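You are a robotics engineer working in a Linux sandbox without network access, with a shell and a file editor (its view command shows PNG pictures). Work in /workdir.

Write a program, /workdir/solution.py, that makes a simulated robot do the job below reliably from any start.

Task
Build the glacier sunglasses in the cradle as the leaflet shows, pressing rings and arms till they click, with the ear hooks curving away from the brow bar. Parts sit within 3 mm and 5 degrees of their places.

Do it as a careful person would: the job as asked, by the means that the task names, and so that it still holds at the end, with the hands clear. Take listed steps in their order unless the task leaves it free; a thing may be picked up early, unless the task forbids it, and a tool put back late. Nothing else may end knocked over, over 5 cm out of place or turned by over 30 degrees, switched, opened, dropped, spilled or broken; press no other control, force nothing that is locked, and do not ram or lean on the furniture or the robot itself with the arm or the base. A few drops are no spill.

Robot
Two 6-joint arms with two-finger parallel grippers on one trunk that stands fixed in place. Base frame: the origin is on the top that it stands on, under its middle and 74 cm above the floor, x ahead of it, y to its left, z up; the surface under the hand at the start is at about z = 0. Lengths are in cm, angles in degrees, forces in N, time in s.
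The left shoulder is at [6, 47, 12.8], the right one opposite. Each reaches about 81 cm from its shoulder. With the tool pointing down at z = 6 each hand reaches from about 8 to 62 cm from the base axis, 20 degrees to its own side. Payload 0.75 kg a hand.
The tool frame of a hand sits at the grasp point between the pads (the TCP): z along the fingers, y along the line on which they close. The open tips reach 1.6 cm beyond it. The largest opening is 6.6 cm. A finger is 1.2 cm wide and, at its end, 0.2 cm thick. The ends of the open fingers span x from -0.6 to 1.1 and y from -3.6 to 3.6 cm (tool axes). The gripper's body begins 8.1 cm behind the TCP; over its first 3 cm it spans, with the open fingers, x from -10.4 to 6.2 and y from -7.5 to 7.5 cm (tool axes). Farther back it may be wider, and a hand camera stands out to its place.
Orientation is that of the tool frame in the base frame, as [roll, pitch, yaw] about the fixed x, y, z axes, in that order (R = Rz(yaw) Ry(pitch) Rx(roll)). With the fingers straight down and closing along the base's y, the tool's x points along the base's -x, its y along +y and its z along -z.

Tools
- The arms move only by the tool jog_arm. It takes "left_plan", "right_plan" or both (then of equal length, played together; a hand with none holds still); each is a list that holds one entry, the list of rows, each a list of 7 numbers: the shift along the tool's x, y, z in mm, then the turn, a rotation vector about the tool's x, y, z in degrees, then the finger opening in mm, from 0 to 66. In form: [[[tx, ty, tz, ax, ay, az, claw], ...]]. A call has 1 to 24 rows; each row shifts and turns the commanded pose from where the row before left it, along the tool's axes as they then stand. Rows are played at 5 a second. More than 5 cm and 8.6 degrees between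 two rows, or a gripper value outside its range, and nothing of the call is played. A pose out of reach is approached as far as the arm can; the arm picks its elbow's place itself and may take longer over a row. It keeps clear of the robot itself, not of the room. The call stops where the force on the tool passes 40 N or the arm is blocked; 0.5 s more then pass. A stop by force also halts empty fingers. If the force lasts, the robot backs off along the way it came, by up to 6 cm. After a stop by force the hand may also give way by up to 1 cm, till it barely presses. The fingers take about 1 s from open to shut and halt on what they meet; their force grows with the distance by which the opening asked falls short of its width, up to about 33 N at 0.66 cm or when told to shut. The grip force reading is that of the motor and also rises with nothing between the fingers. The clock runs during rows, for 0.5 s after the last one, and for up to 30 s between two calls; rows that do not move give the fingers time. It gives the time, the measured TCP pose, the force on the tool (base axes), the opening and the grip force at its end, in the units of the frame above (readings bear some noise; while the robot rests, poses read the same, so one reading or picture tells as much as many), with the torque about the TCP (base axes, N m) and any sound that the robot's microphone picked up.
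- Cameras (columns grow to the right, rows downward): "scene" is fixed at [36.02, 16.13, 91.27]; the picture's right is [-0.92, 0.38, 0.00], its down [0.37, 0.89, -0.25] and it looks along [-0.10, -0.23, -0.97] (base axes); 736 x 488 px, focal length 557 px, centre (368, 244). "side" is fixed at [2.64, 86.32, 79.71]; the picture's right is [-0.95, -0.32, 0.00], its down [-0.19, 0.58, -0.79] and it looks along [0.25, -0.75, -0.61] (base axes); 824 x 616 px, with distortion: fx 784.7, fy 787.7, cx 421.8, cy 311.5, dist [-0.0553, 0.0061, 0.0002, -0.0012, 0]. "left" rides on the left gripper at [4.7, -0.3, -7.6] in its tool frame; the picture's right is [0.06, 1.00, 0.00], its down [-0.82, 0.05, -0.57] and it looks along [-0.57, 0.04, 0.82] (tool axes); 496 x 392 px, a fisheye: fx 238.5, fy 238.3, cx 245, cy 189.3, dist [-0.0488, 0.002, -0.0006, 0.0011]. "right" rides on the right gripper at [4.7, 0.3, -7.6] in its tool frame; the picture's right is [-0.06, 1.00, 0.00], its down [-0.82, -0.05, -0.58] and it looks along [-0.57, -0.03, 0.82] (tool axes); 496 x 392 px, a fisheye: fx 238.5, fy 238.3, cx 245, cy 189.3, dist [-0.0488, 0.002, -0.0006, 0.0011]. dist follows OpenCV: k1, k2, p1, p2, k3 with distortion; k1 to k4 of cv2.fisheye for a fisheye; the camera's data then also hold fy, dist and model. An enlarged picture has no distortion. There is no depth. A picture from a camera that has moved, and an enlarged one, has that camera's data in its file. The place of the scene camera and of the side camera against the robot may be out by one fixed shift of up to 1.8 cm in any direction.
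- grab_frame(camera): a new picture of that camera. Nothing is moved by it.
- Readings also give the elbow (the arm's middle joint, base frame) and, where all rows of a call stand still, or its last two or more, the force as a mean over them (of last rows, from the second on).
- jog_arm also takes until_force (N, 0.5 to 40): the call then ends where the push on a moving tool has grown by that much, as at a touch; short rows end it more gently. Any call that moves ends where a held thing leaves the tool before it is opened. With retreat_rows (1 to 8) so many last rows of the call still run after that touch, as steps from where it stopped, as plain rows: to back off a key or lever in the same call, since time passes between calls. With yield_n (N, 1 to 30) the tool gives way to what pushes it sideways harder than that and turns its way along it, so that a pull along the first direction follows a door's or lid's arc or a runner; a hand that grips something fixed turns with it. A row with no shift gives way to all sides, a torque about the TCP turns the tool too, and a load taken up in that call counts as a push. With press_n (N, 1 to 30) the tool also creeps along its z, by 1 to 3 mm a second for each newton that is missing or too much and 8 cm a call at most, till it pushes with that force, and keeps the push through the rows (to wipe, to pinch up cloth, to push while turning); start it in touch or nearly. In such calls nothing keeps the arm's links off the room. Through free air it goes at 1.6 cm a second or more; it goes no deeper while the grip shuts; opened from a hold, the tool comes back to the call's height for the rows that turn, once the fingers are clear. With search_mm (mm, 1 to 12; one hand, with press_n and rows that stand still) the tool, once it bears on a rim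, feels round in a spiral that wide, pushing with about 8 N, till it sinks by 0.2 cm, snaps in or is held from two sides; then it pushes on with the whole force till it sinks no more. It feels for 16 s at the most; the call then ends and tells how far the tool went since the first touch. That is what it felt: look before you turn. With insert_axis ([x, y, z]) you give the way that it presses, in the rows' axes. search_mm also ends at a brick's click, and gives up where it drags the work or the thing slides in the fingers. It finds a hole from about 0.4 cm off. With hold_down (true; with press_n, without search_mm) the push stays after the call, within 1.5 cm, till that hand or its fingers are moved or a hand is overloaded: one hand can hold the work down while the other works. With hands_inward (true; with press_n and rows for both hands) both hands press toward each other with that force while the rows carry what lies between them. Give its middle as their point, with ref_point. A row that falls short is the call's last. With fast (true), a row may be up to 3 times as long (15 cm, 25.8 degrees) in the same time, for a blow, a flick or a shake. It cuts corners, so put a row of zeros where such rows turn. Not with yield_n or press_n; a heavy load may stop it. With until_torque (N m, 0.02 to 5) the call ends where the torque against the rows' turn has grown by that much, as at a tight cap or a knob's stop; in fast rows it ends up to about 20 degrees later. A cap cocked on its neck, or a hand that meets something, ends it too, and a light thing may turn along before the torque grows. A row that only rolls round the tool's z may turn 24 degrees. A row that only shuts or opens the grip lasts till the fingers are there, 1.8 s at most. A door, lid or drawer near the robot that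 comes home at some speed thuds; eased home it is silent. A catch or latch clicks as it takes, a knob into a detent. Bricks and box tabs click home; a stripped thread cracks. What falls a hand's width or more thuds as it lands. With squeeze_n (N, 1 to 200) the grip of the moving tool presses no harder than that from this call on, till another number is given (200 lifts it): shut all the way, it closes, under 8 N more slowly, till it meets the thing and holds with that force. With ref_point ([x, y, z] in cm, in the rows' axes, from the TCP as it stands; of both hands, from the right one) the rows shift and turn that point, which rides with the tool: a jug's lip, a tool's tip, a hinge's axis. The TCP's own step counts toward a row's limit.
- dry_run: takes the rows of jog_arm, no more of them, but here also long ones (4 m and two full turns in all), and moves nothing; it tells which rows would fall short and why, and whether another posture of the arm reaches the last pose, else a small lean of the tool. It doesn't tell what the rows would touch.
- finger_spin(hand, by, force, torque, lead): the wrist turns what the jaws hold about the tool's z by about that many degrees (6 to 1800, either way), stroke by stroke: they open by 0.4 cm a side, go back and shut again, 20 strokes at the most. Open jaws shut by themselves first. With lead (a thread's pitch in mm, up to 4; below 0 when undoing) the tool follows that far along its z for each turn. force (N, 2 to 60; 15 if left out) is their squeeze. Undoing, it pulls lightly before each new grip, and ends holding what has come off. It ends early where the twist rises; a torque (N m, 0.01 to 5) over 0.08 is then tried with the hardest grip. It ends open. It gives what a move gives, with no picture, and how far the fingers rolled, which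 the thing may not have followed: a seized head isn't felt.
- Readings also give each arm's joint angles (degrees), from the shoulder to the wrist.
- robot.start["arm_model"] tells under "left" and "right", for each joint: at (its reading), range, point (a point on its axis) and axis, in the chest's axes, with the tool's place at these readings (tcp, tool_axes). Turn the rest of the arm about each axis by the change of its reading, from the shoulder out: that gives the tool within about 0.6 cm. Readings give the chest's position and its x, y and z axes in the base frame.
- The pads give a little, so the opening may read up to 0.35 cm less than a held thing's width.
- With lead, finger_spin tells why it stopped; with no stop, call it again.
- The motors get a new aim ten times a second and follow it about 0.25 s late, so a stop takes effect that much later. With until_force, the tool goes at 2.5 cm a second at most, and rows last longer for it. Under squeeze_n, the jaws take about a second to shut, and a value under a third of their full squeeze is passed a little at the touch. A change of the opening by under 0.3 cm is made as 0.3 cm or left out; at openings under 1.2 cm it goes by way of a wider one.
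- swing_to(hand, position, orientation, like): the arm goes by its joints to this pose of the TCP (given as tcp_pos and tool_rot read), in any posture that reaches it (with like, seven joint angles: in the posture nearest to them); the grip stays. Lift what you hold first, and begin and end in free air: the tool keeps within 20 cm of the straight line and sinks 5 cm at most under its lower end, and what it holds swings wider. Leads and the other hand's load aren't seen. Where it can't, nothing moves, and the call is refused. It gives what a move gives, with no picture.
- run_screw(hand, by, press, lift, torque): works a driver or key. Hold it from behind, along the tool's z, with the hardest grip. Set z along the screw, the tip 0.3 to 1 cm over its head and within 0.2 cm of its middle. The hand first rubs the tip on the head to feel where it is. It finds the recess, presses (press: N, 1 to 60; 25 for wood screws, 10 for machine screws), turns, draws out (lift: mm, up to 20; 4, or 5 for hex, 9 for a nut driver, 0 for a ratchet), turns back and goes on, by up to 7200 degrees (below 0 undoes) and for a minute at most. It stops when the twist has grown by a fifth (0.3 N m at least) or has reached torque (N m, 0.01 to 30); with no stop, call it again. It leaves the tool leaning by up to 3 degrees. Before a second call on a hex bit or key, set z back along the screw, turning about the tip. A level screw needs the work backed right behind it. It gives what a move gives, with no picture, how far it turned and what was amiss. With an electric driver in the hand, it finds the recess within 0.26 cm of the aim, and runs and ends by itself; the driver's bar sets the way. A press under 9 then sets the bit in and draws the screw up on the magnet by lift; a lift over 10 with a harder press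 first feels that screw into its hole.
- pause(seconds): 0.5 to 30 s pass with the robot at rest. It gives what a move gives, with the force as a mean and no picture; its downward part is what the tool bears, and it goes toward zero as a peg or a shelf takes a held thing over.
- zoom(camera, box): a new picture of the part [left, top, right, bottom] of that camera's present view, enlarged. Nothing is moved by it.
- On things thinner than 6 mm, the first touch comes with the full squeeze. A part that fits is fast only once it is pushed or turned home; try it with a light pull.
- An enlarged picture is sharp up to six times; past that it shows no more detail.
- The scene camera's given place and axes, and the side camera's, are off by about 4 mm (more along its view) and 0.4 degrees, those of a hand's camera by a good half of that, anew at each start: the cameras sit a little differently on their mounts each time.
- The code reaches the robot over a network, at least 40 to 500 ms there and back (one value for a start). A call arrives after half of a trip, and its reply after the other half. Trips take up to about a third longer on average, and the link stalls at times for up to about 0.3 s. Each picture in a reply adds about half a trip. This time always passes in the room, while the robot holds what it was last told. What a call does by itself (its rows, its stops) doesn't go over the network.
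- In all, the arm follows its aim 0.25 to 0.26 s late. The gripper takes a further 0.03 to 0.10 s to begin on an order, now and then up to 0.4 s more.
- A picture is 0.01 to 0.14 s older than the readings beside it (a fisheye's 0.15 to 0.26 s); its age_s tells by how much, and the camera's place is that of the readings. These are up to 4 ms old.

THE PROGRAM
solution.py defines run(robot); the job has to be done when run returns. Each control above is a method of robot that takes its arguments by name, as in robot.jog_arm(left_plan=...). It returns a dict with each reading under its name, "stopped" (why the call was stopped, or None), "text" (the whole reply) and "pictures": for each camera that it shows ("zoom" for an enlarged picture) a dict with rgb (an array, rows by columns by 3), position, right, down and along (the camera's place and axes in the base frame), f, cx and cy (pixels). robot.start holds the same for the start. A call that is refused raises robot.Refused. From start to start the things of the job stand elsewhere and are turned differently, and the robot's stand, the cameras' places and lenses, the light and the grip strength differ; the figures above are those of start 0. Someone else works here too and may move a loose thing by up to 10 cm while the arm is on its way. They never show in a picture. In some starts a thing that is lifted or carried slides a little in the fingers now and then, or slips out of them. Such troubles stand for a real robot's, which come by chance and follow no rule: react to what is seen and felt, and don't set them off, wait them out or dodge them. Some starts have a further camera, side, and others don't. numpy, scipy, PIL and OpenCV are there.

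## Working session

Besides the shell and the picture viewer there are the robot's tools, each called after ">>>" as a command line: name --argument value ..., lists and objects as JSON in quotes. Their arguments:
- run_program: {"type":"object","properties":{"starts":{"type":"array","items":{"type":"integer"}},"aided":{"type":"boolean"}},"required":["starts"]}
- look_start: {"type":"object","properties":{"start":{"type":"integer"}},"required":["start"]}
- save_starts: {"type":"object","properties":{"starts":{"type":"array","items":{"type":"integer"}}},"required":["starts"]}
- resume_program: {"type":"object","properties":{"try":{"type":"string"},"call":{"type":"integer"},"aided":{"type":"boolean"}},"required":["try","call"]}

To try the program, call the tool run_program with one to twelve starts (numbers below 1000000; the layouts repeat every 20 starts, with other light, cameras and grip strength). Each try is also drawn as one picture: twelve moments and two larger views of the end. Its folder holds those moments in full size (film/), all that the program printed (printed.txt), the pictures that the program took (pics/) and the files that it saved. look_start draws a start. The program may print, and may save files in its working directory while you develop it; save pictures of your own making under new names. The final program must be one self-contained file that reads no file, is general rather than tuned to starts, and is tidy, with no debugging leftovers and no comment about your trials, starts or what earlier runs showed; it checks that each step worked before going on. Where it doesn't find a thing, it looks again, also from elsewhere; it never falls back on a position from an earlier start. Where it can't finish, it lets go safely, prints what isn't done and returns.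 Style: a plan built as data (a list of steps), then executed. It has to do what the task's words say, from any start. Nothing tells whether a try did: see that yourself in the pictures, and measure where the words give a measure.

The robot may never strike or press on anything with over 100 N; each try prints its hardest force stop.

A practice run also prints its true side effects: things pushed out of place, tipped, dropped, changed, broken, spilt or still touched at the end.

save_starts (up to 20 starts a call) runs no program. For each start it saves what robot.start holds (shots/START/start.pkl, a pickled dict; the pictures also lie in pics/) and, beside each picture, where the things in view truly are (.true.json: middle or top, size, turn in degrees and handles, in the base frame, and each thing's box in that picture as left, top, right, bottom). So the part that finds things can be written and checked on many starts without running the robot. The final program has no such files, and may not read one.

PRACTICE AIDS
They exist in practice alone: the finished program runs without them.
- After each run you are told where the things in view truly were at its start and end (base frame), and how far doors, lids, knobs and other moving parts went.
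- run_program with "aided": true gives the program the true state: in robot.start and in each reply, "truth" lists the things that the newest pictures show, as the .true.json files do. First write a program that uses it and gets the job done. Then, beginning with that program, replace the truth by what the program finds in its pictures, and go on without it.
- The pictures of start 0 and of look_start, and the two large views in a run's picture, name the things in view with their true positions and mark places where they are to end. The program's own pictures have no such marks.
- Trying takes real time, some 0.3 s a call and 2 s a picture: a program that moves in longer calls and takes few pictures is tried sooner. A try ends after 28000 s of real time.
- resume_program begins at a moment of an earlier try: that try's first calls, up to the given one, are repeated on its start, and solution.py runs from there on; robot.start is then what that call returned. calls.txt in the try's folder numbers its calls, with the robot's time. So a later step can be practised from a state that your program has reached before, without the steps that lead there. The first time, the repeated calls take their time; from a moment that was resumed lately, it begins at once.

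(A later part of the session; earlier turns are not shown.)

```bash
cd /workdir && cat src/i_*.py
```

```text
# ---------------------------------------------------------------------------
# Finding things whose places are not known, by their colours and silhouettes
# ---------------------------------------------------------------------------

GROUNDS = {'table': 0.0, 'wood': BOARD_TOP, 'mat': MAT_TOP}
LIGHTS = np.array([0.5, 0.65, 0.82, 1.0, 1.25])
BENCH = np.array([(-26, -42), (17, 42)])    # the corners of the part of the table that is searched


def grid(us, vs):
    return np.stack(np.meshgrid(us, vs), axis=-1).astype(float)


def wood_on(shot, ground):
    """For points of the table's plane: 0.5 where the picture shows wood, -0.5 where not, 0 where it is dark."""
    uv = shot.pixels(np.dstack([ground, np.full(ground.shape[:2], BOARD_TOP)]))
    logs = np.log(shot.colours(uv) + DARK)
    lit = shot.shows(uv) & (np.abs(ground - (30, 0)) < (25, 45)).all(2)
    if not lit.any():
        return np.zeros(lit.shape)
    lit &= logs.mean(2) > np.percentile(logs.mean(2)[lit], 80) - 0.9
    warmth = logs[..., 0] - logs[..., 2]
    return (np.clip((warmth - np.percentile(warmth[lit], 30)) / 0.4, 0, 1) - 0.5) * lit


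def board_in(shots):
    """The board's pose in the base frame, by matching its plan to the wood that the pictures show."""
    xs, ys = np.arange(0, 61), np.arange(-50, 51)
    wood = sum(wood_on(shot, grid(xs, ys)) for shot in shots)
    best = -np.inf, None
    for yaw in range(0, 360, 2):
        x, y = np.moveaxis(grid(*2 * [np.arange(-34, 35)]) @ turn(Z, yaw)[:2, :2], 2, 0)
        off_board = np.maximum(np.abs(x - 2.5) - 10, np.abs(y) - 27)
        off_wood = np.maximum(off_board, np.minimum(4.5 - np.abs(x), 9 - np.abs(y)))
        plan = np.clip(-off_wood, -1, 1) * np.clip(4 - off_board, 0, 1)
        match = cv2.filter2D(wood, -1, plan, borderType=cv2.BORDER_CONSTANT)
        row, column = np.unravel_index(match.argmax(), match.shape)
        if match.max() > best[0]:
            best = match.max(), pose((xs[column], ys[row], 0), turn(Z, yaw))
    return best[1]


def misfit(logs, material):
    """How unlike a material the log colours are, in the light and with the sheen that suit best."""
    colour = np.array(COLOURS[material])
    sheens = [0] if material in GROUNDS else [0, 0.1 * colour.max(), 0.25 * colour.max()]
    d = logs[:, None] - np.log([light * colour + sheen + DARK for light in LIGHTS for sheen in sheens])
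    brighter = d.mean(2, keepdims=True)
    return (((d - brighter) / 0.08) ** 2 + (brighter / 0.4) ** 2).sum(2).min(1)


class Evidence:
    """For each cell of a picture, from -1 to 1: whether a material lies where bare ground is expected."""

    def __init__(self, shot, material, bodies, cell):
        self.shot, self.cell = shot, cell
        columns, rows = shot.size // cell
        colours = cv2.resize(shot.rgb[:rows * cell, :columns * cell], (columns, rows), interpolation=cv2.INTER_AREA)
        uv = ((grid(range(columns), range(rows)) + 0.5) * cell - 0.5).reshape(-1, 2)
        depth, _, expected = shot.cast(bodies + shot.screens, uv)
        self.hits = apply(shot.camera.T, shot.rays(uv) * np.minimum(depth, 1e3)[:, None])
        bare = np.any([(expected == MATERIALS.index(m)) & (np.abs(self.hits[:, 2] - z) < 0.01)
                       for m, z in GROUNDS.items()], axis=0) & shot.shows(uv)
        bare = cv2.erode(bare.reshape(rows, columns).astype(np.uint8), np.ones((3, 3))).ravel() > 0
        self.map = np.zeros((rows, columns), np.float32)
        if bare.any():
            colours = colours.reshape(-1, 3)[bare] + 1
            colours *= np.median(np.array([*COLOURS.values()])[expected[bare]] / colours, axis=0)
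            logs = np.log(colours + DARK)
            rivals = [m for m in (*GROUNDS, 'yellow', 'brown', 'red', 'grey', 'glass') if m != material]
            odds = np.min([misfit(logs, m) for m in rivals], axis=0).clip(max=40) - misfit(logs, material)
            self.map.ravel()[bare] = np.clip(odds / 4, -1, 1)

    def patches(self):
        """Area (square cm) and middle of each patch of the material on the bench."""
        count, labels = cv2.connectedComponents(cv2.dilate((self.map > 0.5).astype(np.uint8), np.ones((3, 3))))
        eye, found = self.shot.camera.T[:3, 3], []
        for k in range(1, count):
            hits = self.hits[((labels == k) & (self.map > 0.5)).ravel()]
            middle = hits.mean(0)
            if ((middle[:2] > BENCH[0]) & (middle[:2] < BENCH[1])).all():
                area = len(hits) * (self.cell * np.linalg.norm(middle - eye) / self.shot.f[0]) ** 2
                found.append((area, middle + 0.8 * unit(eye - middle)))
        return found

    def under(self, clouds, grain):
        """For each cloud of points, the evidence (square cm) within its silhouette."""
        pixels = grain * self.shot.f[0] / np.linalg.norm(clouds[0, 0] - self.shot.camera.T[:3, 3])
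        size = np.maximum(np.array(self.map.shape[::-1]) * self.cell / pixels, 4).astype(int)
        coarse = np.pad(cv2.resize(self.map, size, interpolation=cv2.INTER_AREA), 1)
        at = (self.shot.pixels(clouds) + 0.5) * size / self.cell / self.map.shape[::-1]
        at = np.clip(at + 1, 0, size + 1).astype(int)
        cells = np.sort(at[..., 1] * coarse.shape[1] + at[..., 0], axis=1)
        return (coarse.ravel()[cells] * (np.diff(cells, axis=1, prepend=-1) > 0)).sum(1) * grain ** 2


def filling(shape, random, count=700):
    """Points spread through a shape, and the grain at which they cover it."""
    P = shape.middle + shape.half * random.uniform(-1, 1, (20000, 3))
    P = P[shape.distance(P, 0.01) < 0]
    return P[:count] - shape.middle, (8 * shape.half.prod() * len(P) / 20000 / 300) ** (1 / 3)


def guesses(part, evidences, around, spread):
    """(Evidence, pose) for the part near a point, the best first: random poses, each bettered by small changes."""
    random = np.random.default_rng(0)
    points, grain = filling(part.shape, random)

    def scores(R, at):
        clouds = np.einsum('nij,kj->nki', R, points) + at[:, None]
        sunk = np.maximum(floor_height(at) - clouds[..., 2].min(1), 0)
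        return sum(evidence.under(clouds, grain) for evidence in evidences) - 3 * sunk

    found = []
    for rest in RESTS[part.name]:
        R = Rotation.from_rotvec(random.uniform(0, 2 * np.pi, (1500, 1)) * Z).as_matrix() @ rest
        at = around + random.normal(0, spread, (1500, 3))
        at[:, 2] = floor_height(at) - (points @ rest[2]).min() + random.choice([0, 0, 0, 1, 2], 1500)
        best = np.argsort(-scores(R, at))[:10]
        R, at = R[best], at[best]
        for size in np.geomspace(1, 0.15, 12):
            change = size * random.normal(0, (0.4, 0.4, 0.25, 0.07, 0.07, 0.25), (10, 24, 6))
            change[:, 0] = 0
            R = Rotation.from_rotvec(change[..., 3:].reshape(-1, 3)).as_matrix() @ np.repeat(R, 24, axis=0)
            at = (at[:, None] + change[..., :3]).reshape(-1, 3)
            score = scores(R, at)
            best = score.reshape(10, 24).argmax(1) + 24 * np.arange(10)
            R, at, score = R[best], at[best], score[best]
        found += [(s, pose(p - r @ part.shape.middle, r)) for s, r, p in zip(score, R, at)]
    return sorted(found, key=lambda guess: -guess[0])


def floor_height(at):
    """Height of the cradle, the board or the bare table under points."""
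    board = SHAPES['board']
    on_board = (np.abs(at[..., :2] - board.middle[:2]) < board.half[:2]).all(-1)
    return np.maximum(BOARD_TOP * on_board, MAT_TOP * (np.abs(at[..., :2]) < (4.5, 9)).all(-1))


def fallen(part):
    """The pose of a part that has come straight down."""
    return shifted(part.T, min(0, floor_height(part.middle) + 1.2 - apply(part.T, part.shape.corners)[:, 2].min()) * Z)


def lookout(hand, x, y, yaw, lean, distance):
    """A pose of the left hand that points at (x, y) on the table, or its mirror image for the right."""
    side = 1 if hand.side == 'left' else -1
    return backed(pose((x, side * y, 0), tool_axes(side * yaw, lean)), distance)


HOME = (-4, 27, -35, 10, 21)
LOOKOUTS = [(7, 12, -15, 20, 24), (4, 8, -65, 30, 24), (-12, 14, -30, 0, 26), (5, 26, -10, 15, 24)]


def post(scene, hand, place=HOME):
    """Send an empty hand to its home or to a lookout."""
    T = lookout(hand, *place)
    if hand.held is None and np.greater(gap(hand.tool.T, T), (2.5, 10)).any():
        travel(scene, hand, T)
        set_opening(hand, WIDEST)


def find_board(scene):
    """Tie both hands to the board: roughly by the fixed camera, then each by its own."""
    for attempt, place in enumerate(LOOKOUTS):
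        pictures = [scene.robot.grab_frame(camera=name)['pictures'][name]
                    for name in ('scene', 'left', 'right')[:3 if attempt else 1]]
        board = board_in([Shot(picture, Body('camera', None, camera_pose(picture))) for picture in pictures])
        for hand in scene.hands:
            hand.anchor(board)
        scene.look(scene.hands)
        if all([scene.look([hand]).sees(scene.board, 0.45, 50) for hand in scene.hands]):
            return
        for hand in scene.hands:
            travel(scene, hand, lookout(hand, *place[:-1], 30))
    raise Trouble('the board is not to be seen')


def calibrate(scene, hand):
    """Find how the camera sits on the hand, by the fingers that it sees."""
    camera, views, fits = hand.camera, [], []
    for opening in (WIDEST, 1.6):
        set_opening(hand, opening)
        scene.rest()
        fingers = [Body(finger.name, finger.shape, finger.local, hand.tool) for finger in hand.fingers]
        views.append((hand.shot(hand.tool.T[:3, 3], 5), fingers))
    set_opening(hand, WIDEST)
    for start in [camera.local @ pose((x, 0, z)) for x in (0, 0.35, -0.35) for z in (0, 0.6, -0.6, 1.2, -1.2)]:
        camera.local, shares = start, []
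        for play, (shot, fingers) in zip((0.2, 0.03), views):
            camera.loosen(play, play, afresh=not shares)
            shares += map(fit([shot], fingers, [camera], spacing=5).share, fingers)
        fits.append((np.mean(shares), camera.local))
    share, camera.local = max(fits, key=lambda found: found[0])
    if share < 0.5:
        raise Trouble(f'the {hand.side} camera does not show the fingers')


def span(part):
    """Radius within which a part is looked at."""
    return np.linalg.norm(part.shape.half) + 1


def views_of(scene, focus, size):
    """Pictures of a place from two sides."""
    shots, sights = [], []
    for hand in sorted(2 * scene.hands, key=lambda h: np.linalg.norm(lookout(h, *HOME)[:3, 3] - focus)):
        if len(shots) < 2 and hand.held is None:
            post(scene, hand.partner)
            T = vantage(scene, hand, focus, size=size, unlike=sights)
            if T is not None:
                travel(scene, hand, T)
                set_opening(hand, WIDEST)
                scene.look([hand])
                shots.append(scene.freeze(scene.look([hand], focus, size + 2).shots[-1]))
                sights.append(unit(focus - hand.camera.T[:3, 3]))
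    return shots


def examine(scene, part, focus, hints=()):
    """Look closely at a place and give the part the pose that fits best there. Gives the pictures, if one fits."""
    shots = views_of(scene, focus, span(part) - 1)
    scene.forget(part)
    if not shots:
        return None
    known, poses = scene.fixtures + scene.parts, []
    evidences = [Evidence(shot, MATERIALS[part.shape.material[0]], known, 3) for shot in shots]
    for _, T in guesses(part, evidences, focus, 0.8):
        alike = [gap(T, other)[1] for other in poses if angle_between(T[:3, 2], other[:3, 2]) < 40]
        if len(poses) < 6 and len(alike) < 2 and min(alike, default=180) > 30:
            poses.append(T)
    part.put([*hints, *poses][0])
    seen = refit(shots, known + scene.riders(part), part, hints[1:], poses)
    twin = any(other.name == part.name and np.linalg.norm(other.middle - part.middle) < 0.3 for other in known)
    if seen.hits < 30 or seen.overall < 0.6 or twin:
        return None
    part.loosen(0.05, 0.5)
    scene.parts += scene.riders(part)
    return shots


def search(scene, part, hints=()):
    """Find a part: first at the poses hinted at, then anywhere on the bench, from one lookout after another.

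    Gives close pictures of it.
    """
    if part.missed > 1:
        scene.forget(part)
    close = hints and examine(scene, part, apply(hints[0], part.shape.middle), hints)
    if close:
        return close
    for place in LOOKOUTS:
        for hand in scene.hands:
            post(scene, hand, place)
        shots, known = map(scene.freeze, scene.look(scene.hands).shots), scene.fixtures + scene.parts
        evidences = [Evidence(shot, MATERIALS[part.shape.material[0]], known, 1) for shot in shots]
        seeds = []
        for area, at in sorted((patch for e in evidences for patch in e.patches()), key=lambda patch: -patch[0]):
            if area > 0.3 and len(seeds) < 5 and all(np.linalg.norm(at - seed) > span(part) - 1 for seed in seeds):
                seeds.append(at)
        finds = [guesses(part, evidences, seed, 0.25 * span(part))[0] for seed in seeds]
        for score, T in sorted(finds, key=lambda find: -find[0])[:3]:
            close = score > 0.5 and examine(scene, part, apply(T, part.shape.middle))
            if close:
                return close
    raise Trouble(f'a {part.name} is not to be found')
```

```bash
cd /workdir && cat src/j_*.py
```

```text
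# ---------------------------------------------------------------------------
# Handling a part: taking it, bringing it over a seat, and the ways of making it fast
# ---------------------------------------------------------------------------

HARDEST = 34                # N with which a part is pressed at the most
STRONGEST_PULL = 26         # N with which two parts are pulled apart at the most
ALOFT = 3.0                 # cm by which they are lifted, and drawn away from the stands, for that
PADS = pose((0, 0, 1.2))    # where the pads bear, in the tool's frame


def behold(scene, hands, part, focus=None, radius=None):
    """Look at a part, which may have shifted a little; it has to be there."""
    part.loosen(0.05, 1)
    seen = scene.look(hands, part.middle if focus is None else focus, radius or span(part))
    if not seen.sees(part) and not (seen.hits and refit(seen.shots, scene.bodies(), part).sees(part)):
        part.missed = 2
        raise Trouble(f'the {part.name} is not where it was')
    return seen


def gauge(scene, hands, part):
    """Look at a part that has been let go with an open mind, and finely where its turn matters."""
    shots = behold(scene, hands, part).shots
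    refit(shots, scene.bodies(), part)
    if YAW_WEIGHT[part.name]:
        part.loosen(0.05, 4, afresh=True)
        fit(shots, scene.bodies(), [part], spacing=4)


def disturb(scene, part):
    """Allow for a touch having moved a part, what it rests on, and the board."""
    part.loosen(0.1, 2, afresh=True)
    for host in part.lineage()[1:]:
        if host in scene.stock:
            host.loosen(0.05, 0.5)
    scene.jolt()


def come_round(scene, hand, part, grasp, seat=None):
    """Bring the open fingers round a part as it lies, or round where it would be in a seat."""
    def target(distance):
        return backed((part.T if seat is None else seat.at()) @ grasp.pose, distance)

    set_opening(hand, grasp.wide)
    travel(scene, hand, target(BACK_OFF))
    behold(scene, [hand], part)
    back = -target(0)[:3, 2]
    if lack(hand, target(BACK_OFF), back=back)[0] > grasp.spare / 4:
        settle(hand, target(BACK_OFF - 1), grasp.spare / 5, 1.0, back=back)
    set_opening(hand, grasp.opening)
    settle(hand, target(1.5), 0.15, 0.4, back=back)
    behold(scene, [hand], part)
    settle(hand, shifted(target(0), 0.25 * Z), 0.07, 0.15, back=back)
    if lack(hand, shifted(target(0), 0.25 * Z), back=back)[0] > 0.2:
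        raise Trouble(f'the fingers do not come round the {part.name}')
    advance(hand, -Z, hand.tool.T[2, 3] - target(0)[2, 3] + (0.4 if grasp.feel else -0.1))
    ease(hand)


def grip(scene, hand, part, grasp):
    come_round(scene, hand, part, grasp)
    set_opening(hand, 0, squeeze_n=grasp.squeeze)
    scene.rest()
    if not -0.25 < hand.width - grasp.width < 0.2:
        set_opening(hand, grasp.opening)
        raise Trouble(f'the fingers did not close on the {part.name}')
    pads, pivot = hand.tool.T @ PADS, grasp.pose @ PADS
    askew = untwist(inv(pads) @ part.T @ pivot) * grasp.freedom
    part.put(pads @ twist(askew) @ inv(pivot), hand.tool, pivot, grasp.freedom)
    part.loosen(0.1, 2.5, afresh=True)
    hand.held, hand.held_width = part, hand.width
    for other in scene.parts:
        if wedged(other, part) and not scene.holder(other):
            other.put(other.T, part)
    scene.jolt()


def withdraw(scene, hand, part):
    """Open the fingers that are on a part, and draw them away."""
    set_opening(hand, hand.width + (0.5 if hand.width > 3 else 1.4))
    disturb(scene, part)
    draw(hand, 1, -hand.tool.T[:3, 2])
    spread(scene, hand)
    draw(hand, BACK_OFF - 2, -hand.tool.T[:3, 2], 1.0)


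def let_go(scene, hand):
    part, hand.held = hand.held, None
    withdraw(scene, hand, part)


def pass_on(scene, hand, meeting):
    part = hand.held
    travel(scene, hand, meeting.pose @ inv(part.local))
    behold(scene, [hand], part)
    grip(scene, hand.partner, part, meeting.grasp)
    let_go(scene, hand)
    behold(scene, [hand.partner], part)


def set_aside(scene, hand):
    """Put what the hand holds on the bare table, however it is held."""
    part = hand.held
    for spot, yaw in itertools.product(LAY_DOWN, (0, 30, -30, 60, -60, 90, -90)):
        T = pose((*spot, 0), turn(Z, yaw) @ hand.tool.T[:3, :3])
        T = shifted(T, (3 - apply(T @ part.local, part.shape.corners)[:, 2].min()) * Z)
        q = hand.joints(T)
        if np.isfinite(hand.chain.strain(q)) and find_way(scene, hand, q):
            travel(scene, hand, T)
            break
    advance(hand, -Z, hand.tool.T[2, 3], 0.6)
    ease(hand)
    part.put(part.T)
    let_go(scene, hand)


def watchers(scene, hand, focus):
    """The hand and, if it can get a view of the focus from another side, its partner."""
    T = vantage(scene, hand.partner, focus, unit(focus - hand.camera.T[:3, 3]))
    if T is None or find_way(scene, hand.partner, hand.partner.joints(T)) is None:
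        return [hand]
    travel(scene, hand.partner, T)
    set_opening(hand.partner, WIDEST)
    return scene.hands


def misplacement(part, seat):
    """How far a part's foot is beside a seat's axis and above the seat, and the angle by which it is off."""
    d = part.T[:3, 3] - seat.at()[:3, 3]
    angles = np.degrees(untwist(inv(seat.at()) @ part.T)[3:]) * (1, 1, YAW_WEIGHT[part.name])
    return np.linalg.norm(np.cross(d, seat.up)), d @ seat.up, np.linalg.norm(angles)


def line_up(scene, hand, seat):
    """Bring the held part just over the mouth of a seat. Gives the hands that watch it."""
    part = hand.held

    def hover(height, within, level):
        settle(hand, seat.at(seat.mouth + height) @ inv(part.local), within, level, part.local[:3, 3], seat.up)
        return behold(scene, hands, part, seat.at(seat.mouth + height / 2)[:3, 3], min(span(part), 3) + height)

    travel(scene, hand, seat.at(seat.mouth + 2.5) @ inv(part.local))
    behold(scene, [hand], part)
    hands = watchers(scene, hand, seat.at(seat.mouth + 0.3)[:3, 3]) if seat.mouth else [hand]
    shots = hover(1.5, 0.2, 0.4).shots
    refit(shots, scene.bodies(), part, [PADS @ inv(part.pivot)])
    if seat.host is scene.cradle:
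        refit(shots, scene.bodies(), scene.cradle, [pose()])
    for allowed in (0.05, 0.05, 0.06, 0.07, 0.08) if seat.mouth else (0.5, 0.5, 1.0):
        seen = hover(0.35, 0.8 * allowed, 0.15)
        if seat.host is not scene.board and not seen.sees(seat.host, 0.4, 10):
            raise Trouble(f'the {seat.host.name} is not where it was')
        aside, _, angle = misplacement(part, seat)
        if aside < allowed and angle < 0.5 + 15 * allowed:
            return hands
    raise Trouble(f'the {part.name} does not come into line')


def press(hand, way, clicks):
    """Press harder and harder till there have been more clicks, or the force is spent. Tells whether there have."""
    start = hand.tool.T[:3, 3]
    for _ in range(20):
        if hand.clicks > clicks or hand.push > HARDEST or (hand.tool.T[:3, 3] - start) @ way > 1.2:
            break
        nudge(hand, shifted(hand.tool.T, 0.25 * way), 0.08)
    ease(hand)
    return hand.clicks > clicks


def lay(scene, hand, seat):
    """Set the held part down in a seat, or let it fall the last bit where the fingers can't follow."""
    part, clicks = hand.held, hand.clicks
    advance(hand, -seat.up, misplacement(part, seat)[1] - seat.drop)
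    ease(hand)
    aside, above, _ = misplacement(part, seat)
    if above > max(seat.drop + 0.5, seat.mouth - 0.6) or seat.drop > seat.mouth and aside > 0.1:
        raise Trouble(f'the {part.name} does not go straight down')
    part.put(seat.at() @ twist(untwist(inv(seat.at()) @ part.T) * (0.5, 0.5, 0, 0, 0, 1)), seat.host)
    part.fast = hand.clicks > clicks
    let_go(scene, hand)


def plug(scene, hand, seat):
    """Press the held part into its socket till it clicks."""
    part, clicks = hand.held, hand.clicks
    advance(hand, -seat.up, misplacement(part, seat)[1] + 0.4)
    if misplacement(part, seat)[1] > seat.mouth - 0.2 or not press(hand, -seat.up, clicks):
        raise Trouble(f'the {part.name} did not click')
    part.put(seat.at(), seat.host, pose(), (0.3, 0.3, 0.3, 0.2, 0.2, 0.05))
    part.fast = True
    let_go(scene, hand)


def slide(scene, hand, seat):
    """Thread the held part on and lead it all the way down."""
    part, moving = hand.held, True
    post(scene, hand.partner)
    while moving and misplacement(part, seat)[1] > 1.0:
        above = misplacement(part, seat)[1]
        track = seat.at() @ inv(part.local) if above < seat.mouth - 1 else None
        moving = advance(hand, -seat.up, min(2.0, above - 0.8), 0.6, TOUCH + 1, track)
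        behold(scene, [hand], part)
    lay(scene, hand, seat)


def tamp(scene, part):
    """Press a ring that lies in its rim with two fingertips, till it clicks."""
    def tips(yaw, lean):
        return part.T @ pose((0, 0, 0.5), tool_axes(yaw, lean)) @ pose((-0.07, 0, -FINGERTIP))

    def awkwardness(hand, yaw, lean):
        q = hand.joints(backed(tips(yaw, lean), 1.5))
        if np.isinf(hand.chain.strain(q)) or scene.clearance(hand.outline_at(q, 4.5)) < 0.4:
            return np.inf
        distance, angle = gap(hand.tool.T, tips(yaw, lean))
        return hand.chain.strain(q) + lean / 5 + distance / 20 + angle / 100

    hand, *how = min(itertools.product(scene.hands, ALL_ROUND, (0, 10)), key=lambda way: awkwardness(*way))
    if gap(hand.tool.T, tips(*how))[0] > 6:
        post(scene, hand.partner)
    set_opening(hand, 4.5)
    travel(scene, hand, backed(tips(*how), 2.5))
    settle(hand, backed(tips(*how), 1.5), 0.2, 0.4)
    behold(scene, [hand], part)
    clicks = hand.clicks
    settle(hand, shifted(tips(*how), 0.3 * Z), 0.07, 0.2)
    part.fast = press(hand, -Z, clicks)
    disturb(scene, part)
    draw(hand, 2, Z, 1.0)
    behold(scene, [hand], part)
    if not part.fast:
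        raise Trouble(f'the {part.name} did not click')


def true_up(scene, part, seat):
    """Close the fingers round a seat and open them again, which rights a part that sits awry in it."""
    aside, grasps = unit((part.T - seat.at())[:3, 3] * (1, 1, 0)), GRASPS[part.name]
    if part.name == 'lens':
        grasps = [replace(grasp, cost=10 * (aside @ seat.at()[:3, :3] @ grasp.pose[:3, 0]) ** 2)
                  for grasp in LENS_SWEEPS]
    takes = Planner(scene, part).takes(seat.at(), itertools.product(scene.hands, grasps))
    if not takes:
        raise Trouble(f'no hand gets at the {part.name}')
    hand, grasp = min(takes, key=takes.get)
    post(scene, hand.partner)
    come_round(scene, hand, part, grasp, seat)
    set_opening(hand, 0, squeeze_n=10.0)
    part.put(seat.at(), seat.host)
    withdraw(scene, hand, part)
    gauge(scene, watchers(scene, hand, part.middle), part)


def wedged(part, other, within=0.05):
    """Whether a part is a lens whose edge is caught in a socket of the other, the frame."""
    return ((part.name, other.name) == ('lens', 'frame') and abs(apply(inv(other.T), part.middle)[1]) > RIM_Y + 2
            and separation(part.shape, part.T, other.shape, other.T, 1.0) < within)


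def pull_out(scene, lens, frame):
    """Lift the frame by its far socket with one hand, and pull a wedged lens free with the other."""
    def suit(tug, hold):
        A, B = lens.T @ tug.pose, jaws(frame.T @ hold.pose, hold.width)
        return (abs(A[:3, 1] @ frame.T[:3, 1]) < 0.3 and apart(jaws(A, tug.opening), [(frame.shape, frame.T)]) > 0.3
                and min(apart(jaws(A, tug.opening), B), apart(jaws(backed(A), tug.wide), B)) > 0.7)

    caught = inv(frame.T) @ lens.T
    side = np.sign(caught[1, 3])
    tugs = Planner(scene, lens).takes(shifted(lens.T, ALOFT * (Z - X)), itertools.product(scene.hands, LENS_TUGS))
    holds = Planner(scene, frame).takes(frame.T, itertools.product(scene.hands, SOCKET_HOLDS[-side]))
    pairs = sorted(itertools.product(tugs, holds), key=lambda pair: tugs[pair[0]] + holds[pair[1]])
    for (hand, tug), (helper, hold) in pairs:
        if hand is not helper and suit(tug, hold):
            break
    else:
        raise Trouble('the hands can not take the wedged lens and the frame together')
    post(scene, hand)
    grip(scene, helper, frame, hold)
    draw(helper, ALOFT)
    draw(helper, ALOFT, -X)
    behold(scene, [helper], frame)
    grip(scene, hand, lens, tug)
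    track, stand, away = hand.tool.T, helper.tool.T, side * frame.T[:3, 1]
    try:
        for _ in range(30):
            if -hand.force @ away < STRONGEST_PULL:
                advance(hand, away, 0.2, 0.2, np.inf, track)
                nudge(helper, stand, 0.1)
            behold(scene, scene.hands, frame)
            if not wedged(lens, frame, 0.4):
                return
        raise Trouble('the lens does not come out of the socket')
    except Trouble:
        lens.put(frame.T @ caught, frame)
        let_go(scene, hand)
        raise
```

```bash
cd /workdir && cat src/k_*.py; cat tail_log.py; cat build.py ed.py
```

```text
# ---------------------------------------------------------------------------
# The plan, in the leaflet's order, and its execution
# ---------------------------------------------------------------------------

TRIES = 8                   # setbacks in one step after which the job is given up
NEAR, SQUARE = 0.24, 4.7    # cm and degrees within which a part counts as being in its place


@dataclass(frozen=True)
class Step:
    """A part of some kind goes to a place on what an earlier step built."""
    name: str
    kind: str
    onto: str
    place: tuple
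    mouth: float             # cm above its place at which it begins to enter
    enter: object            # how the hand that holds it brings it in
    drop: float = 0.0        # cm above its place at which it is let go, as the fingers can't follow
    mend: float = 0.0        # cm from its place within which it is righted where it lies
    level: bool = False      # it lies level once it is in its place
    clicks: bool = False     # it is done only once it has clicked
    fasten: object = None    # what makes it click once it lies there


def pair(kind, onto, place, *how, **more):
    x, y, z = place
    return [Step(f'{side} {kind}', kind, onto.format(side=side), (x, s * y, z), *how, **more)
            for side, s in (('left', 1), ('right', -1))]


PLAN = [
    Step('frame', 'frame', 'cradle', (0, 0, MAT_TOP + 0.04), 0.6, lay, level=True),
    *pair('lens', 'frame', (0, RIM_Y, LIP_TOP), 0.7, lay, drop=0.82, mend=0.9, level=True),
    *pair('ring', 'frame', (0, RIM_Y, 0.4), 0.2, lay, drop=0.25, clicks=True, fasten=tamp),
    *pair('arm', 'frame', (SOCKET_X, SOCKET_Y, SOCKET_TOP - TENON), TENON, plug, clicks=True),
    *pair('shield', '{side} arm', (0, 0, TENON + 0.05), ARM_LENGTH - TENON, slide, level=True),
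    *pair('hook', '{side} arm', (0, 0, ARM_LENGTH - HOOK_DEPTH), HOOK_DEPTH, lay, mend=NEAR),
]


class Job:
    def __init__(self, robot):
        self.scene = Scene(robot, [step.kind for step in PLAN])
        self.parts = {'cradle': self.scene.cradle}   # the part that each step uses
        self.failed = []                             # grasps that have not worked
        self.setbacks = Counter()                    # how often each step has gone wrong
        self.surveyed = False

    def survey(self):
        """Find the board; parts that have a stand are first looked for on it."""
        scene = self.scene
        scene.parts = [scene.cradle]
        for kind, stands in STANDS.items():
            for part, (at, _) in zip([part for part in scene.stock if part.name == kind], stands):
                part.put(pose(at))
                part.loosen(0.05, 1, afresh=True)
                scene.parts.append(part)
        find_board(scene)
        for hand in scene.hands:
            post(scene, hand)
            calibrate(scene, hand)
            scene.look([hand])
        self.surveyed = True

    def seats(self, step):
        return [Seat(self.parts[step.onto], pose(step.place, turn(Z, yaw)), step.mouth, step.drop)
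                for yaw in SAME[step.kind]]

    def nearest_seat(self, step):
        return min(self.seats(step), key=lambda seat: gap(self.parts[step.name].T, seat.at())[1])

    def in_place(self, step):
        part = self.parts.get(step.name)
        if part not in self.scene.parts or self.scene.holder(part):
            return False
        aside, above, angle = misplacement(part, self.nearest_seat(step))
        proud = 0.15 if step.fasten and not part.fast else 0.0
        return part.fast or np.hypot(aside, above - proud) < NEAR and angle < SQUARE

    def done(self, step):
        return self.in_place(step) and (self.parts[step.name].fast or not step.clicks)

    def bed(self, step):
        """Take a part that has been seen in its place to lie level there from now on."""
        part = self.parts.get(step.name)
        if step.level and self.in_place(step) and part.freedom is not LEVEL and not part.missed:
            seat = self.nearest_seat(step)
            part.put(seat.at() @ levelled(inv(seat.at()) @ part.T), seat.host, pose(), LEVEL)
            part.loosen(0.03, 0.3, afresh=True)

    def doubt_all(self):
        """Allow again for any part having been lifted or tipped."""
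        for part in self.scene.stock:
            if part.freedom is LEVEL:
                part.freedom = 1.0

    def find_again(self, step):
        """Look closely for a step's part, first where it was last known to be or would have fallen."""
        scene, part, seat = self.scene, self.parts[step.name], self.nearest_seat(step)
        over_seat = misplacement(part, seat)[0] < 1.5
        shots = search(scene, part, [seat.at(), part.T] if over_seat else [fallen(part)])
        if seat.host is scene.cradle and misplacement(part, seat)[0] < 4:
            refit(shots, scene.fixtures + scene.parts, scene.cradle, [pose(), levelled(part.T @ inv(seat.local))])
        if misplacement(part, self.nearest_seat(step))[0] < 1.5:
            part.put(part.T, seat.host)
        self.bed(step)

    def next_step(self):
        """Find what has gone missing or seems out of place, and give the first step that is not done."""
        scene = self.scene
        if not any(hand.held for hand in scene.hands):
            for part in scene.stock:
                if part not in self.parts.values() and (part not in scene.parts or part.missed > 1):
                    search(scene, part, [part.T] if part in scene.parts else [])
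        for step in PLAN:
            part = self.parts.get(step.name)
            if part and not scene.holder(part) and not part.fast and (part.missed > 1 or not self.in_place(step)):
                self.empty_hands()
                self.find_again(step)
            if not self.done(step):
                return step
        return None

    def choose(self, step):
        """The spare part of the step's kind that is in the way, or else the easiest to bring."""
        spare = [part for part in self.scene.stock if part.name == step.kind and part not in self.parts.values()]
        spare = [part for part in spare if wedged(part, self.parts[step.onto])] or spare
        goals = dict.fromkeys(self.seats(step), 0.0)
        return min(spare, key=lambda part: len(spare) > 1 and Planner(self.scene, part).first_leg(goals).cost)

    def carry(self, part, goals, enter):
        """Take a part to one of the goals, with halts on the way if need be, and bring it in."""
        scene = self.scene
        for _ in range(6):
            holder = scene.holder(part)
            leg = Planner(scene, part, self.failed).first_leg(goals, holder)
            if leg.hand is None:
                self.empty_hands()
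                raise Trouble(f'no grasp brings the {part.name} to its place')
            post(scene, leg.hand.partner)
            if holder is None:
                self.failed.append(leg.grasp)
                grip(scene, leg.hand, part, leg.grasp)
                draw(leg.hand, LIFT[part.name])
                extricate(scene, leg.hand)
                behold(scene, [leg.hand], part)
                self.failed.pop()
            if isinstance(leg.end, Meeting):
                pass_on(scene, leg.hand, leg.end)
                continue
            hands = line_up(scene, leg.hand, leg.end)
            (enter if leg.end in goals else lay)(scene, leg.hand, leg.end)
            gauge(scene, hands, part)
            if leg.end in goals:
                return
        raise Trouble(f'the {part.name} does not get to its place')

    def do(self, step):
        if step.name not in self.parts:
            self.parts[step.name] = self.choose(step)
        scene, part, seat = self.scene, self.parts[step.name], self.nearest_seat(step)
        aside, above, angle = misplacement(part, seat)
        if wedged(part, seat.host):
            pull_out(scene, part, seat.host)
            self.carry(part, dict.fromkeys(Planner(scene, part).halts(), 0.0), lay)
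            return
        if np.hypot(aside, above) < step.mend and angle < 45 and not scene.holder(part):
            true_up(scene, part, seat)
        elif not (self.in_place(step) and step.fasten and self.setbacks[step.name] % 2):
            self.carry(part, dict.fromkeys(self.seats(step), 0.0), step.enter)
        if self.in_place(step) and step.fasten and not part.fast:
            step.fasten(scene, part)
        if not self.done(step):
            raise Trouble(f'the {part.name} is not in its place')
        for each in PLAN:
            self.bed(each)

    def empty_hands(self):
        for hand in self.scene.hands:
            if hand.held:
                set_aside(self.scene, hand)

    def recover(self):
        """After a setback: note what has been lost, and get the hands clear."""
        scene = self.scene
        scene.rest()
        self.doubt_all()
        for hand in scene.hands:
            if hand.bereft:
                part, hand.held = hand.held, None
                if part.parent is hand.tool:
                    part.put(fallen(part))
                    scene.forget(part)
        for hand in scene.hands:
            extricate(scene, hand)
            if hand.held is None:
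                spread(scene, hand)
            elif hand.held.missed:
                set_aside(scene, hand)

    def inspect(self):
        """Look the whole work over from two sides, and leave the hands clear of it."""
        self.doubt_all()
        views_of(self.scene, apply(self.parts['frame'].T, (0, 0, 6)), 7)
        for hand in self.scene.hands:
            post(self.scene, hand)

    def finish(self):
        """Let go of whatever is held, and take the hands away."""
        self.recover()
        self.empty_hands()
        for hand in self.scene.hands:
            post(self.scene, hand)


def run(robot):
    job = Job(robot)
    name, troubled, inspected = 'survey', False, False
    while job.setbacks[name] < TRIES:
        try:
            if troubled:
                job.recover()
            if not job.surveyed:
                job.survey()
            troubled, step = False, job.next_step()
            if step:
                name, inspected = step.name, False
                job.do(step)
            elif inspected:
                break
            else:
                name, inspected = 'inspection', True
                job.inspect()
        except (Trouble, robot.Refused) as trouble:
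            print(f'{name}: {trouble}')
            job.setbacks[name] += 1
            troubled = True
    try:
        job.finish()
    except (Trouble, robot.Refused) as trouble:
        print(f'The hands could not be taken away: {trouble}')
    left = [step.name for step in PLAN if not job.done(step)]
    print(f'Not done: {", ".join(left)}.' if left else 'The sunglasses are built.')
# ---- logging + resume (dev only) ----
def _wrap(name,pre=None,post_=None,owner=None):
    G=globals(); f=getattr(owner,name) if owner else G[name]
    def g(*a,**k):
        if pre: say(f'{name}@{ROB[0].n}',pre(*a,**k))
        r=f(*a,**k)
        if post_: say(f' ={name}@{ROB[0].n}',post_(r,*a,**k))
        return r
    g.__name__=name
    setattr(owner,name,g) if owner else G.__setitem__(name,g)
ROB=[None]; JOB=[None]
def _g(g): return '%sw%.1f/%.0f'%('nip' if g.feel else '',g.width,angle_between(g.pose[:3,2],-Z))
def _off(part,seat): return tw(inv(seat.at())@part.T)
def _F(hand): return 'F%.0f w%.2f c%d'%(hand.push,hand.width,hand.clicks)
_wrap('first_leg',None,lambda r,s,goals,holder=None:'NONE' if r.hand is None else f'{s.part.name} {r.cost:.1f} {r.hand.side} {_g(r.grasp)} '+('goal' if r.end in goals else 'meet '+_g(r.end.grasp) if isinstance(r.end,Meeting) else 'halt '+tw(r.end.at())),Planner)
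_wrap('grip',lambda sc,h,p,g:f'{p.name} {tw(p.T)}',lambda r,sc,h,p,g:f'{tw(inv(g.pose)@inv(p.local))} {_F(h)}')
_wrap('behold',None,lambda r,sc,hs,p,*a:f'{p.name} {tw(inv(PADS)@p.local@p.pivot if sc.holder(p) else p.local)} {true_of(sc.robot,p)}')
_wrap('line_up',None,lambda r,sc,h,s:f'{len(r)} {_off(h.held,s)}')
_wrap('gauge',None,lambda r,sc,hs,p:f'{p.name} {tw(p.local)} {true_of(sc.robot,p)}')
_wrap('true_up',lambda sc,p,s:p.name)
_wrap('pull_out',lambda *a:'',lambda *a:'')
_wrap('calibrate',None,lambda r,sc,h:str(h.camera.local[:3,3]))
_wrap('press',None,lambda r,h,w,c:f'{r} {_F(h)} peak {ROB[0].peak(h):.0f}')
_wrap('advance',None,lambda r,h,w,d,*a,**k:f'{w[2]:.1f} {d:.2f} {r} {_F(h)}')
_wrap('examine',lambda sc,p,f,*a:f'{p.name} {f}',lambda r,sc,p,f,*a:f'{bool(r)} {tw(p.T)} {true_of(sc.robot,p)}')
_wrap('search',lambda sc,p,*a:f'{p.name} missed {p.missed}')
_wrap('let_go',lambda sc,h,*a:h.side+' '+_F(h))
_ease=ease
def ease(hand):
    _ease(hand)
    if hand.held: say(' =ease',tw(hand.held.T),_F(hand))
_wrap('set_aside',lambda sc,h,*a:h.side)
_wrap('pass_on',lambda sc,h,m:h.side)
_wrap('inspect',lambda s:'',lambda r,s:''.join(f'\nFINAL {k} {tw(p.local)} {true_of(ROB[0],p)}' for k,p in s.parts.items() if k!='cradle'),Job)
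Recorder.peak=lambda s,h:max(f[h.side] for f in s.forces[-4:])
_refit=refit
def refit(shots,bodies,part,*a):
    T=part.T; t=time.process_time(); F=_refit(shots,bodies,part,*a)
    say('    refit',part.name,tw(inv(T)@part.T),f'{F.hits} {F.overall:.2f} {time.process_time()-t:.1f}s',true_of(ROB[0],part)); return F
_print=print
def print(*a,**k):
    _print(*a,**k)
    if 'file' not in k:
        say('PRINT',ROB[0].n,*a); dump_state(JOB[0],f'trouble_{ROB[0].n}.pkl')
        if QUIT and any(q in str(a) for q in QUIT): raise SystemExit
_travel=travel
def travel(scene,hand,T):
    JOB[0].goal=(hand.side,T); _travel(scene,hand,T)
_do=Job.do
def do(self,step):
    r=ROB[0]; dump_state(self,f'state_{r.n}.pkl'); say(f'#### {step.name} @{r.n} t={r.t:.0f}')
    if step.name==STOP or r.t>TMAX: raise SystemExit
    HOOK(self,step); _do(self,step)
    say('DONE',step.name,tw(self.parts[step.name].local),true_of(r,self.parts[step.name]))
Job.do=do
_init=Job.__init__
def init(self,robot):
    JOB[0]=self
    if robot.t>1 and RESUME:
        self.__dict__.update(load_state('/workdir/runs/'+RESUME,robot).__dict__); robot.n=int(re.findall(r'\d+',RESUME)[-1])
    else: _init(self,robot)
    PLAN[:]=[s for s in PLAN if not any(k in s.name for k in SKIP)]
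Job.__init__=init
_run=run
def run(robot):
    robot=ROB[0]=Recorder(robot)
    try: _run(robot)
    except SystemExit: pass
    except Exception: print(traceback.format_exc())
RESUME=None; SKIP=(); STOP=None; QUIT=(); TMAX=4200; HOOK=lambda job,step:None
"""build.py [exp.py ...]  -> solution.py = src + dev tail"""
import sys,glob
parts=[open(f).read().rstrip('\n') for f in sorted(glob.glob('/workdir/src/[a-z]_*.py'))]
parts+=[open(f).read() for f in sys.argv[1:]]
open('/workdir/solution.py','w').write('\n\n\n'.join(parts).rstrip('\n')+'\n')
import glob
def _p(f): return glob.glob('src/'+f[0]+'_*.py')[0]
def sub(f,a,b,n=1):
    s=open(_p(f)).read(); assert s.count(a)>=1,(f,a); assert n==0 or s.count(a)==n,(f,a,s.count(a)); open(_p(f),'w').write(s.replace(a,b))
def between(f,a,b,new):
    s=open(_p(f)).read(); i=s.index(a); j=s.index(b,i) if b else len(s); open(_p(f),'w').write(s[:i]+new+s[j:])
```

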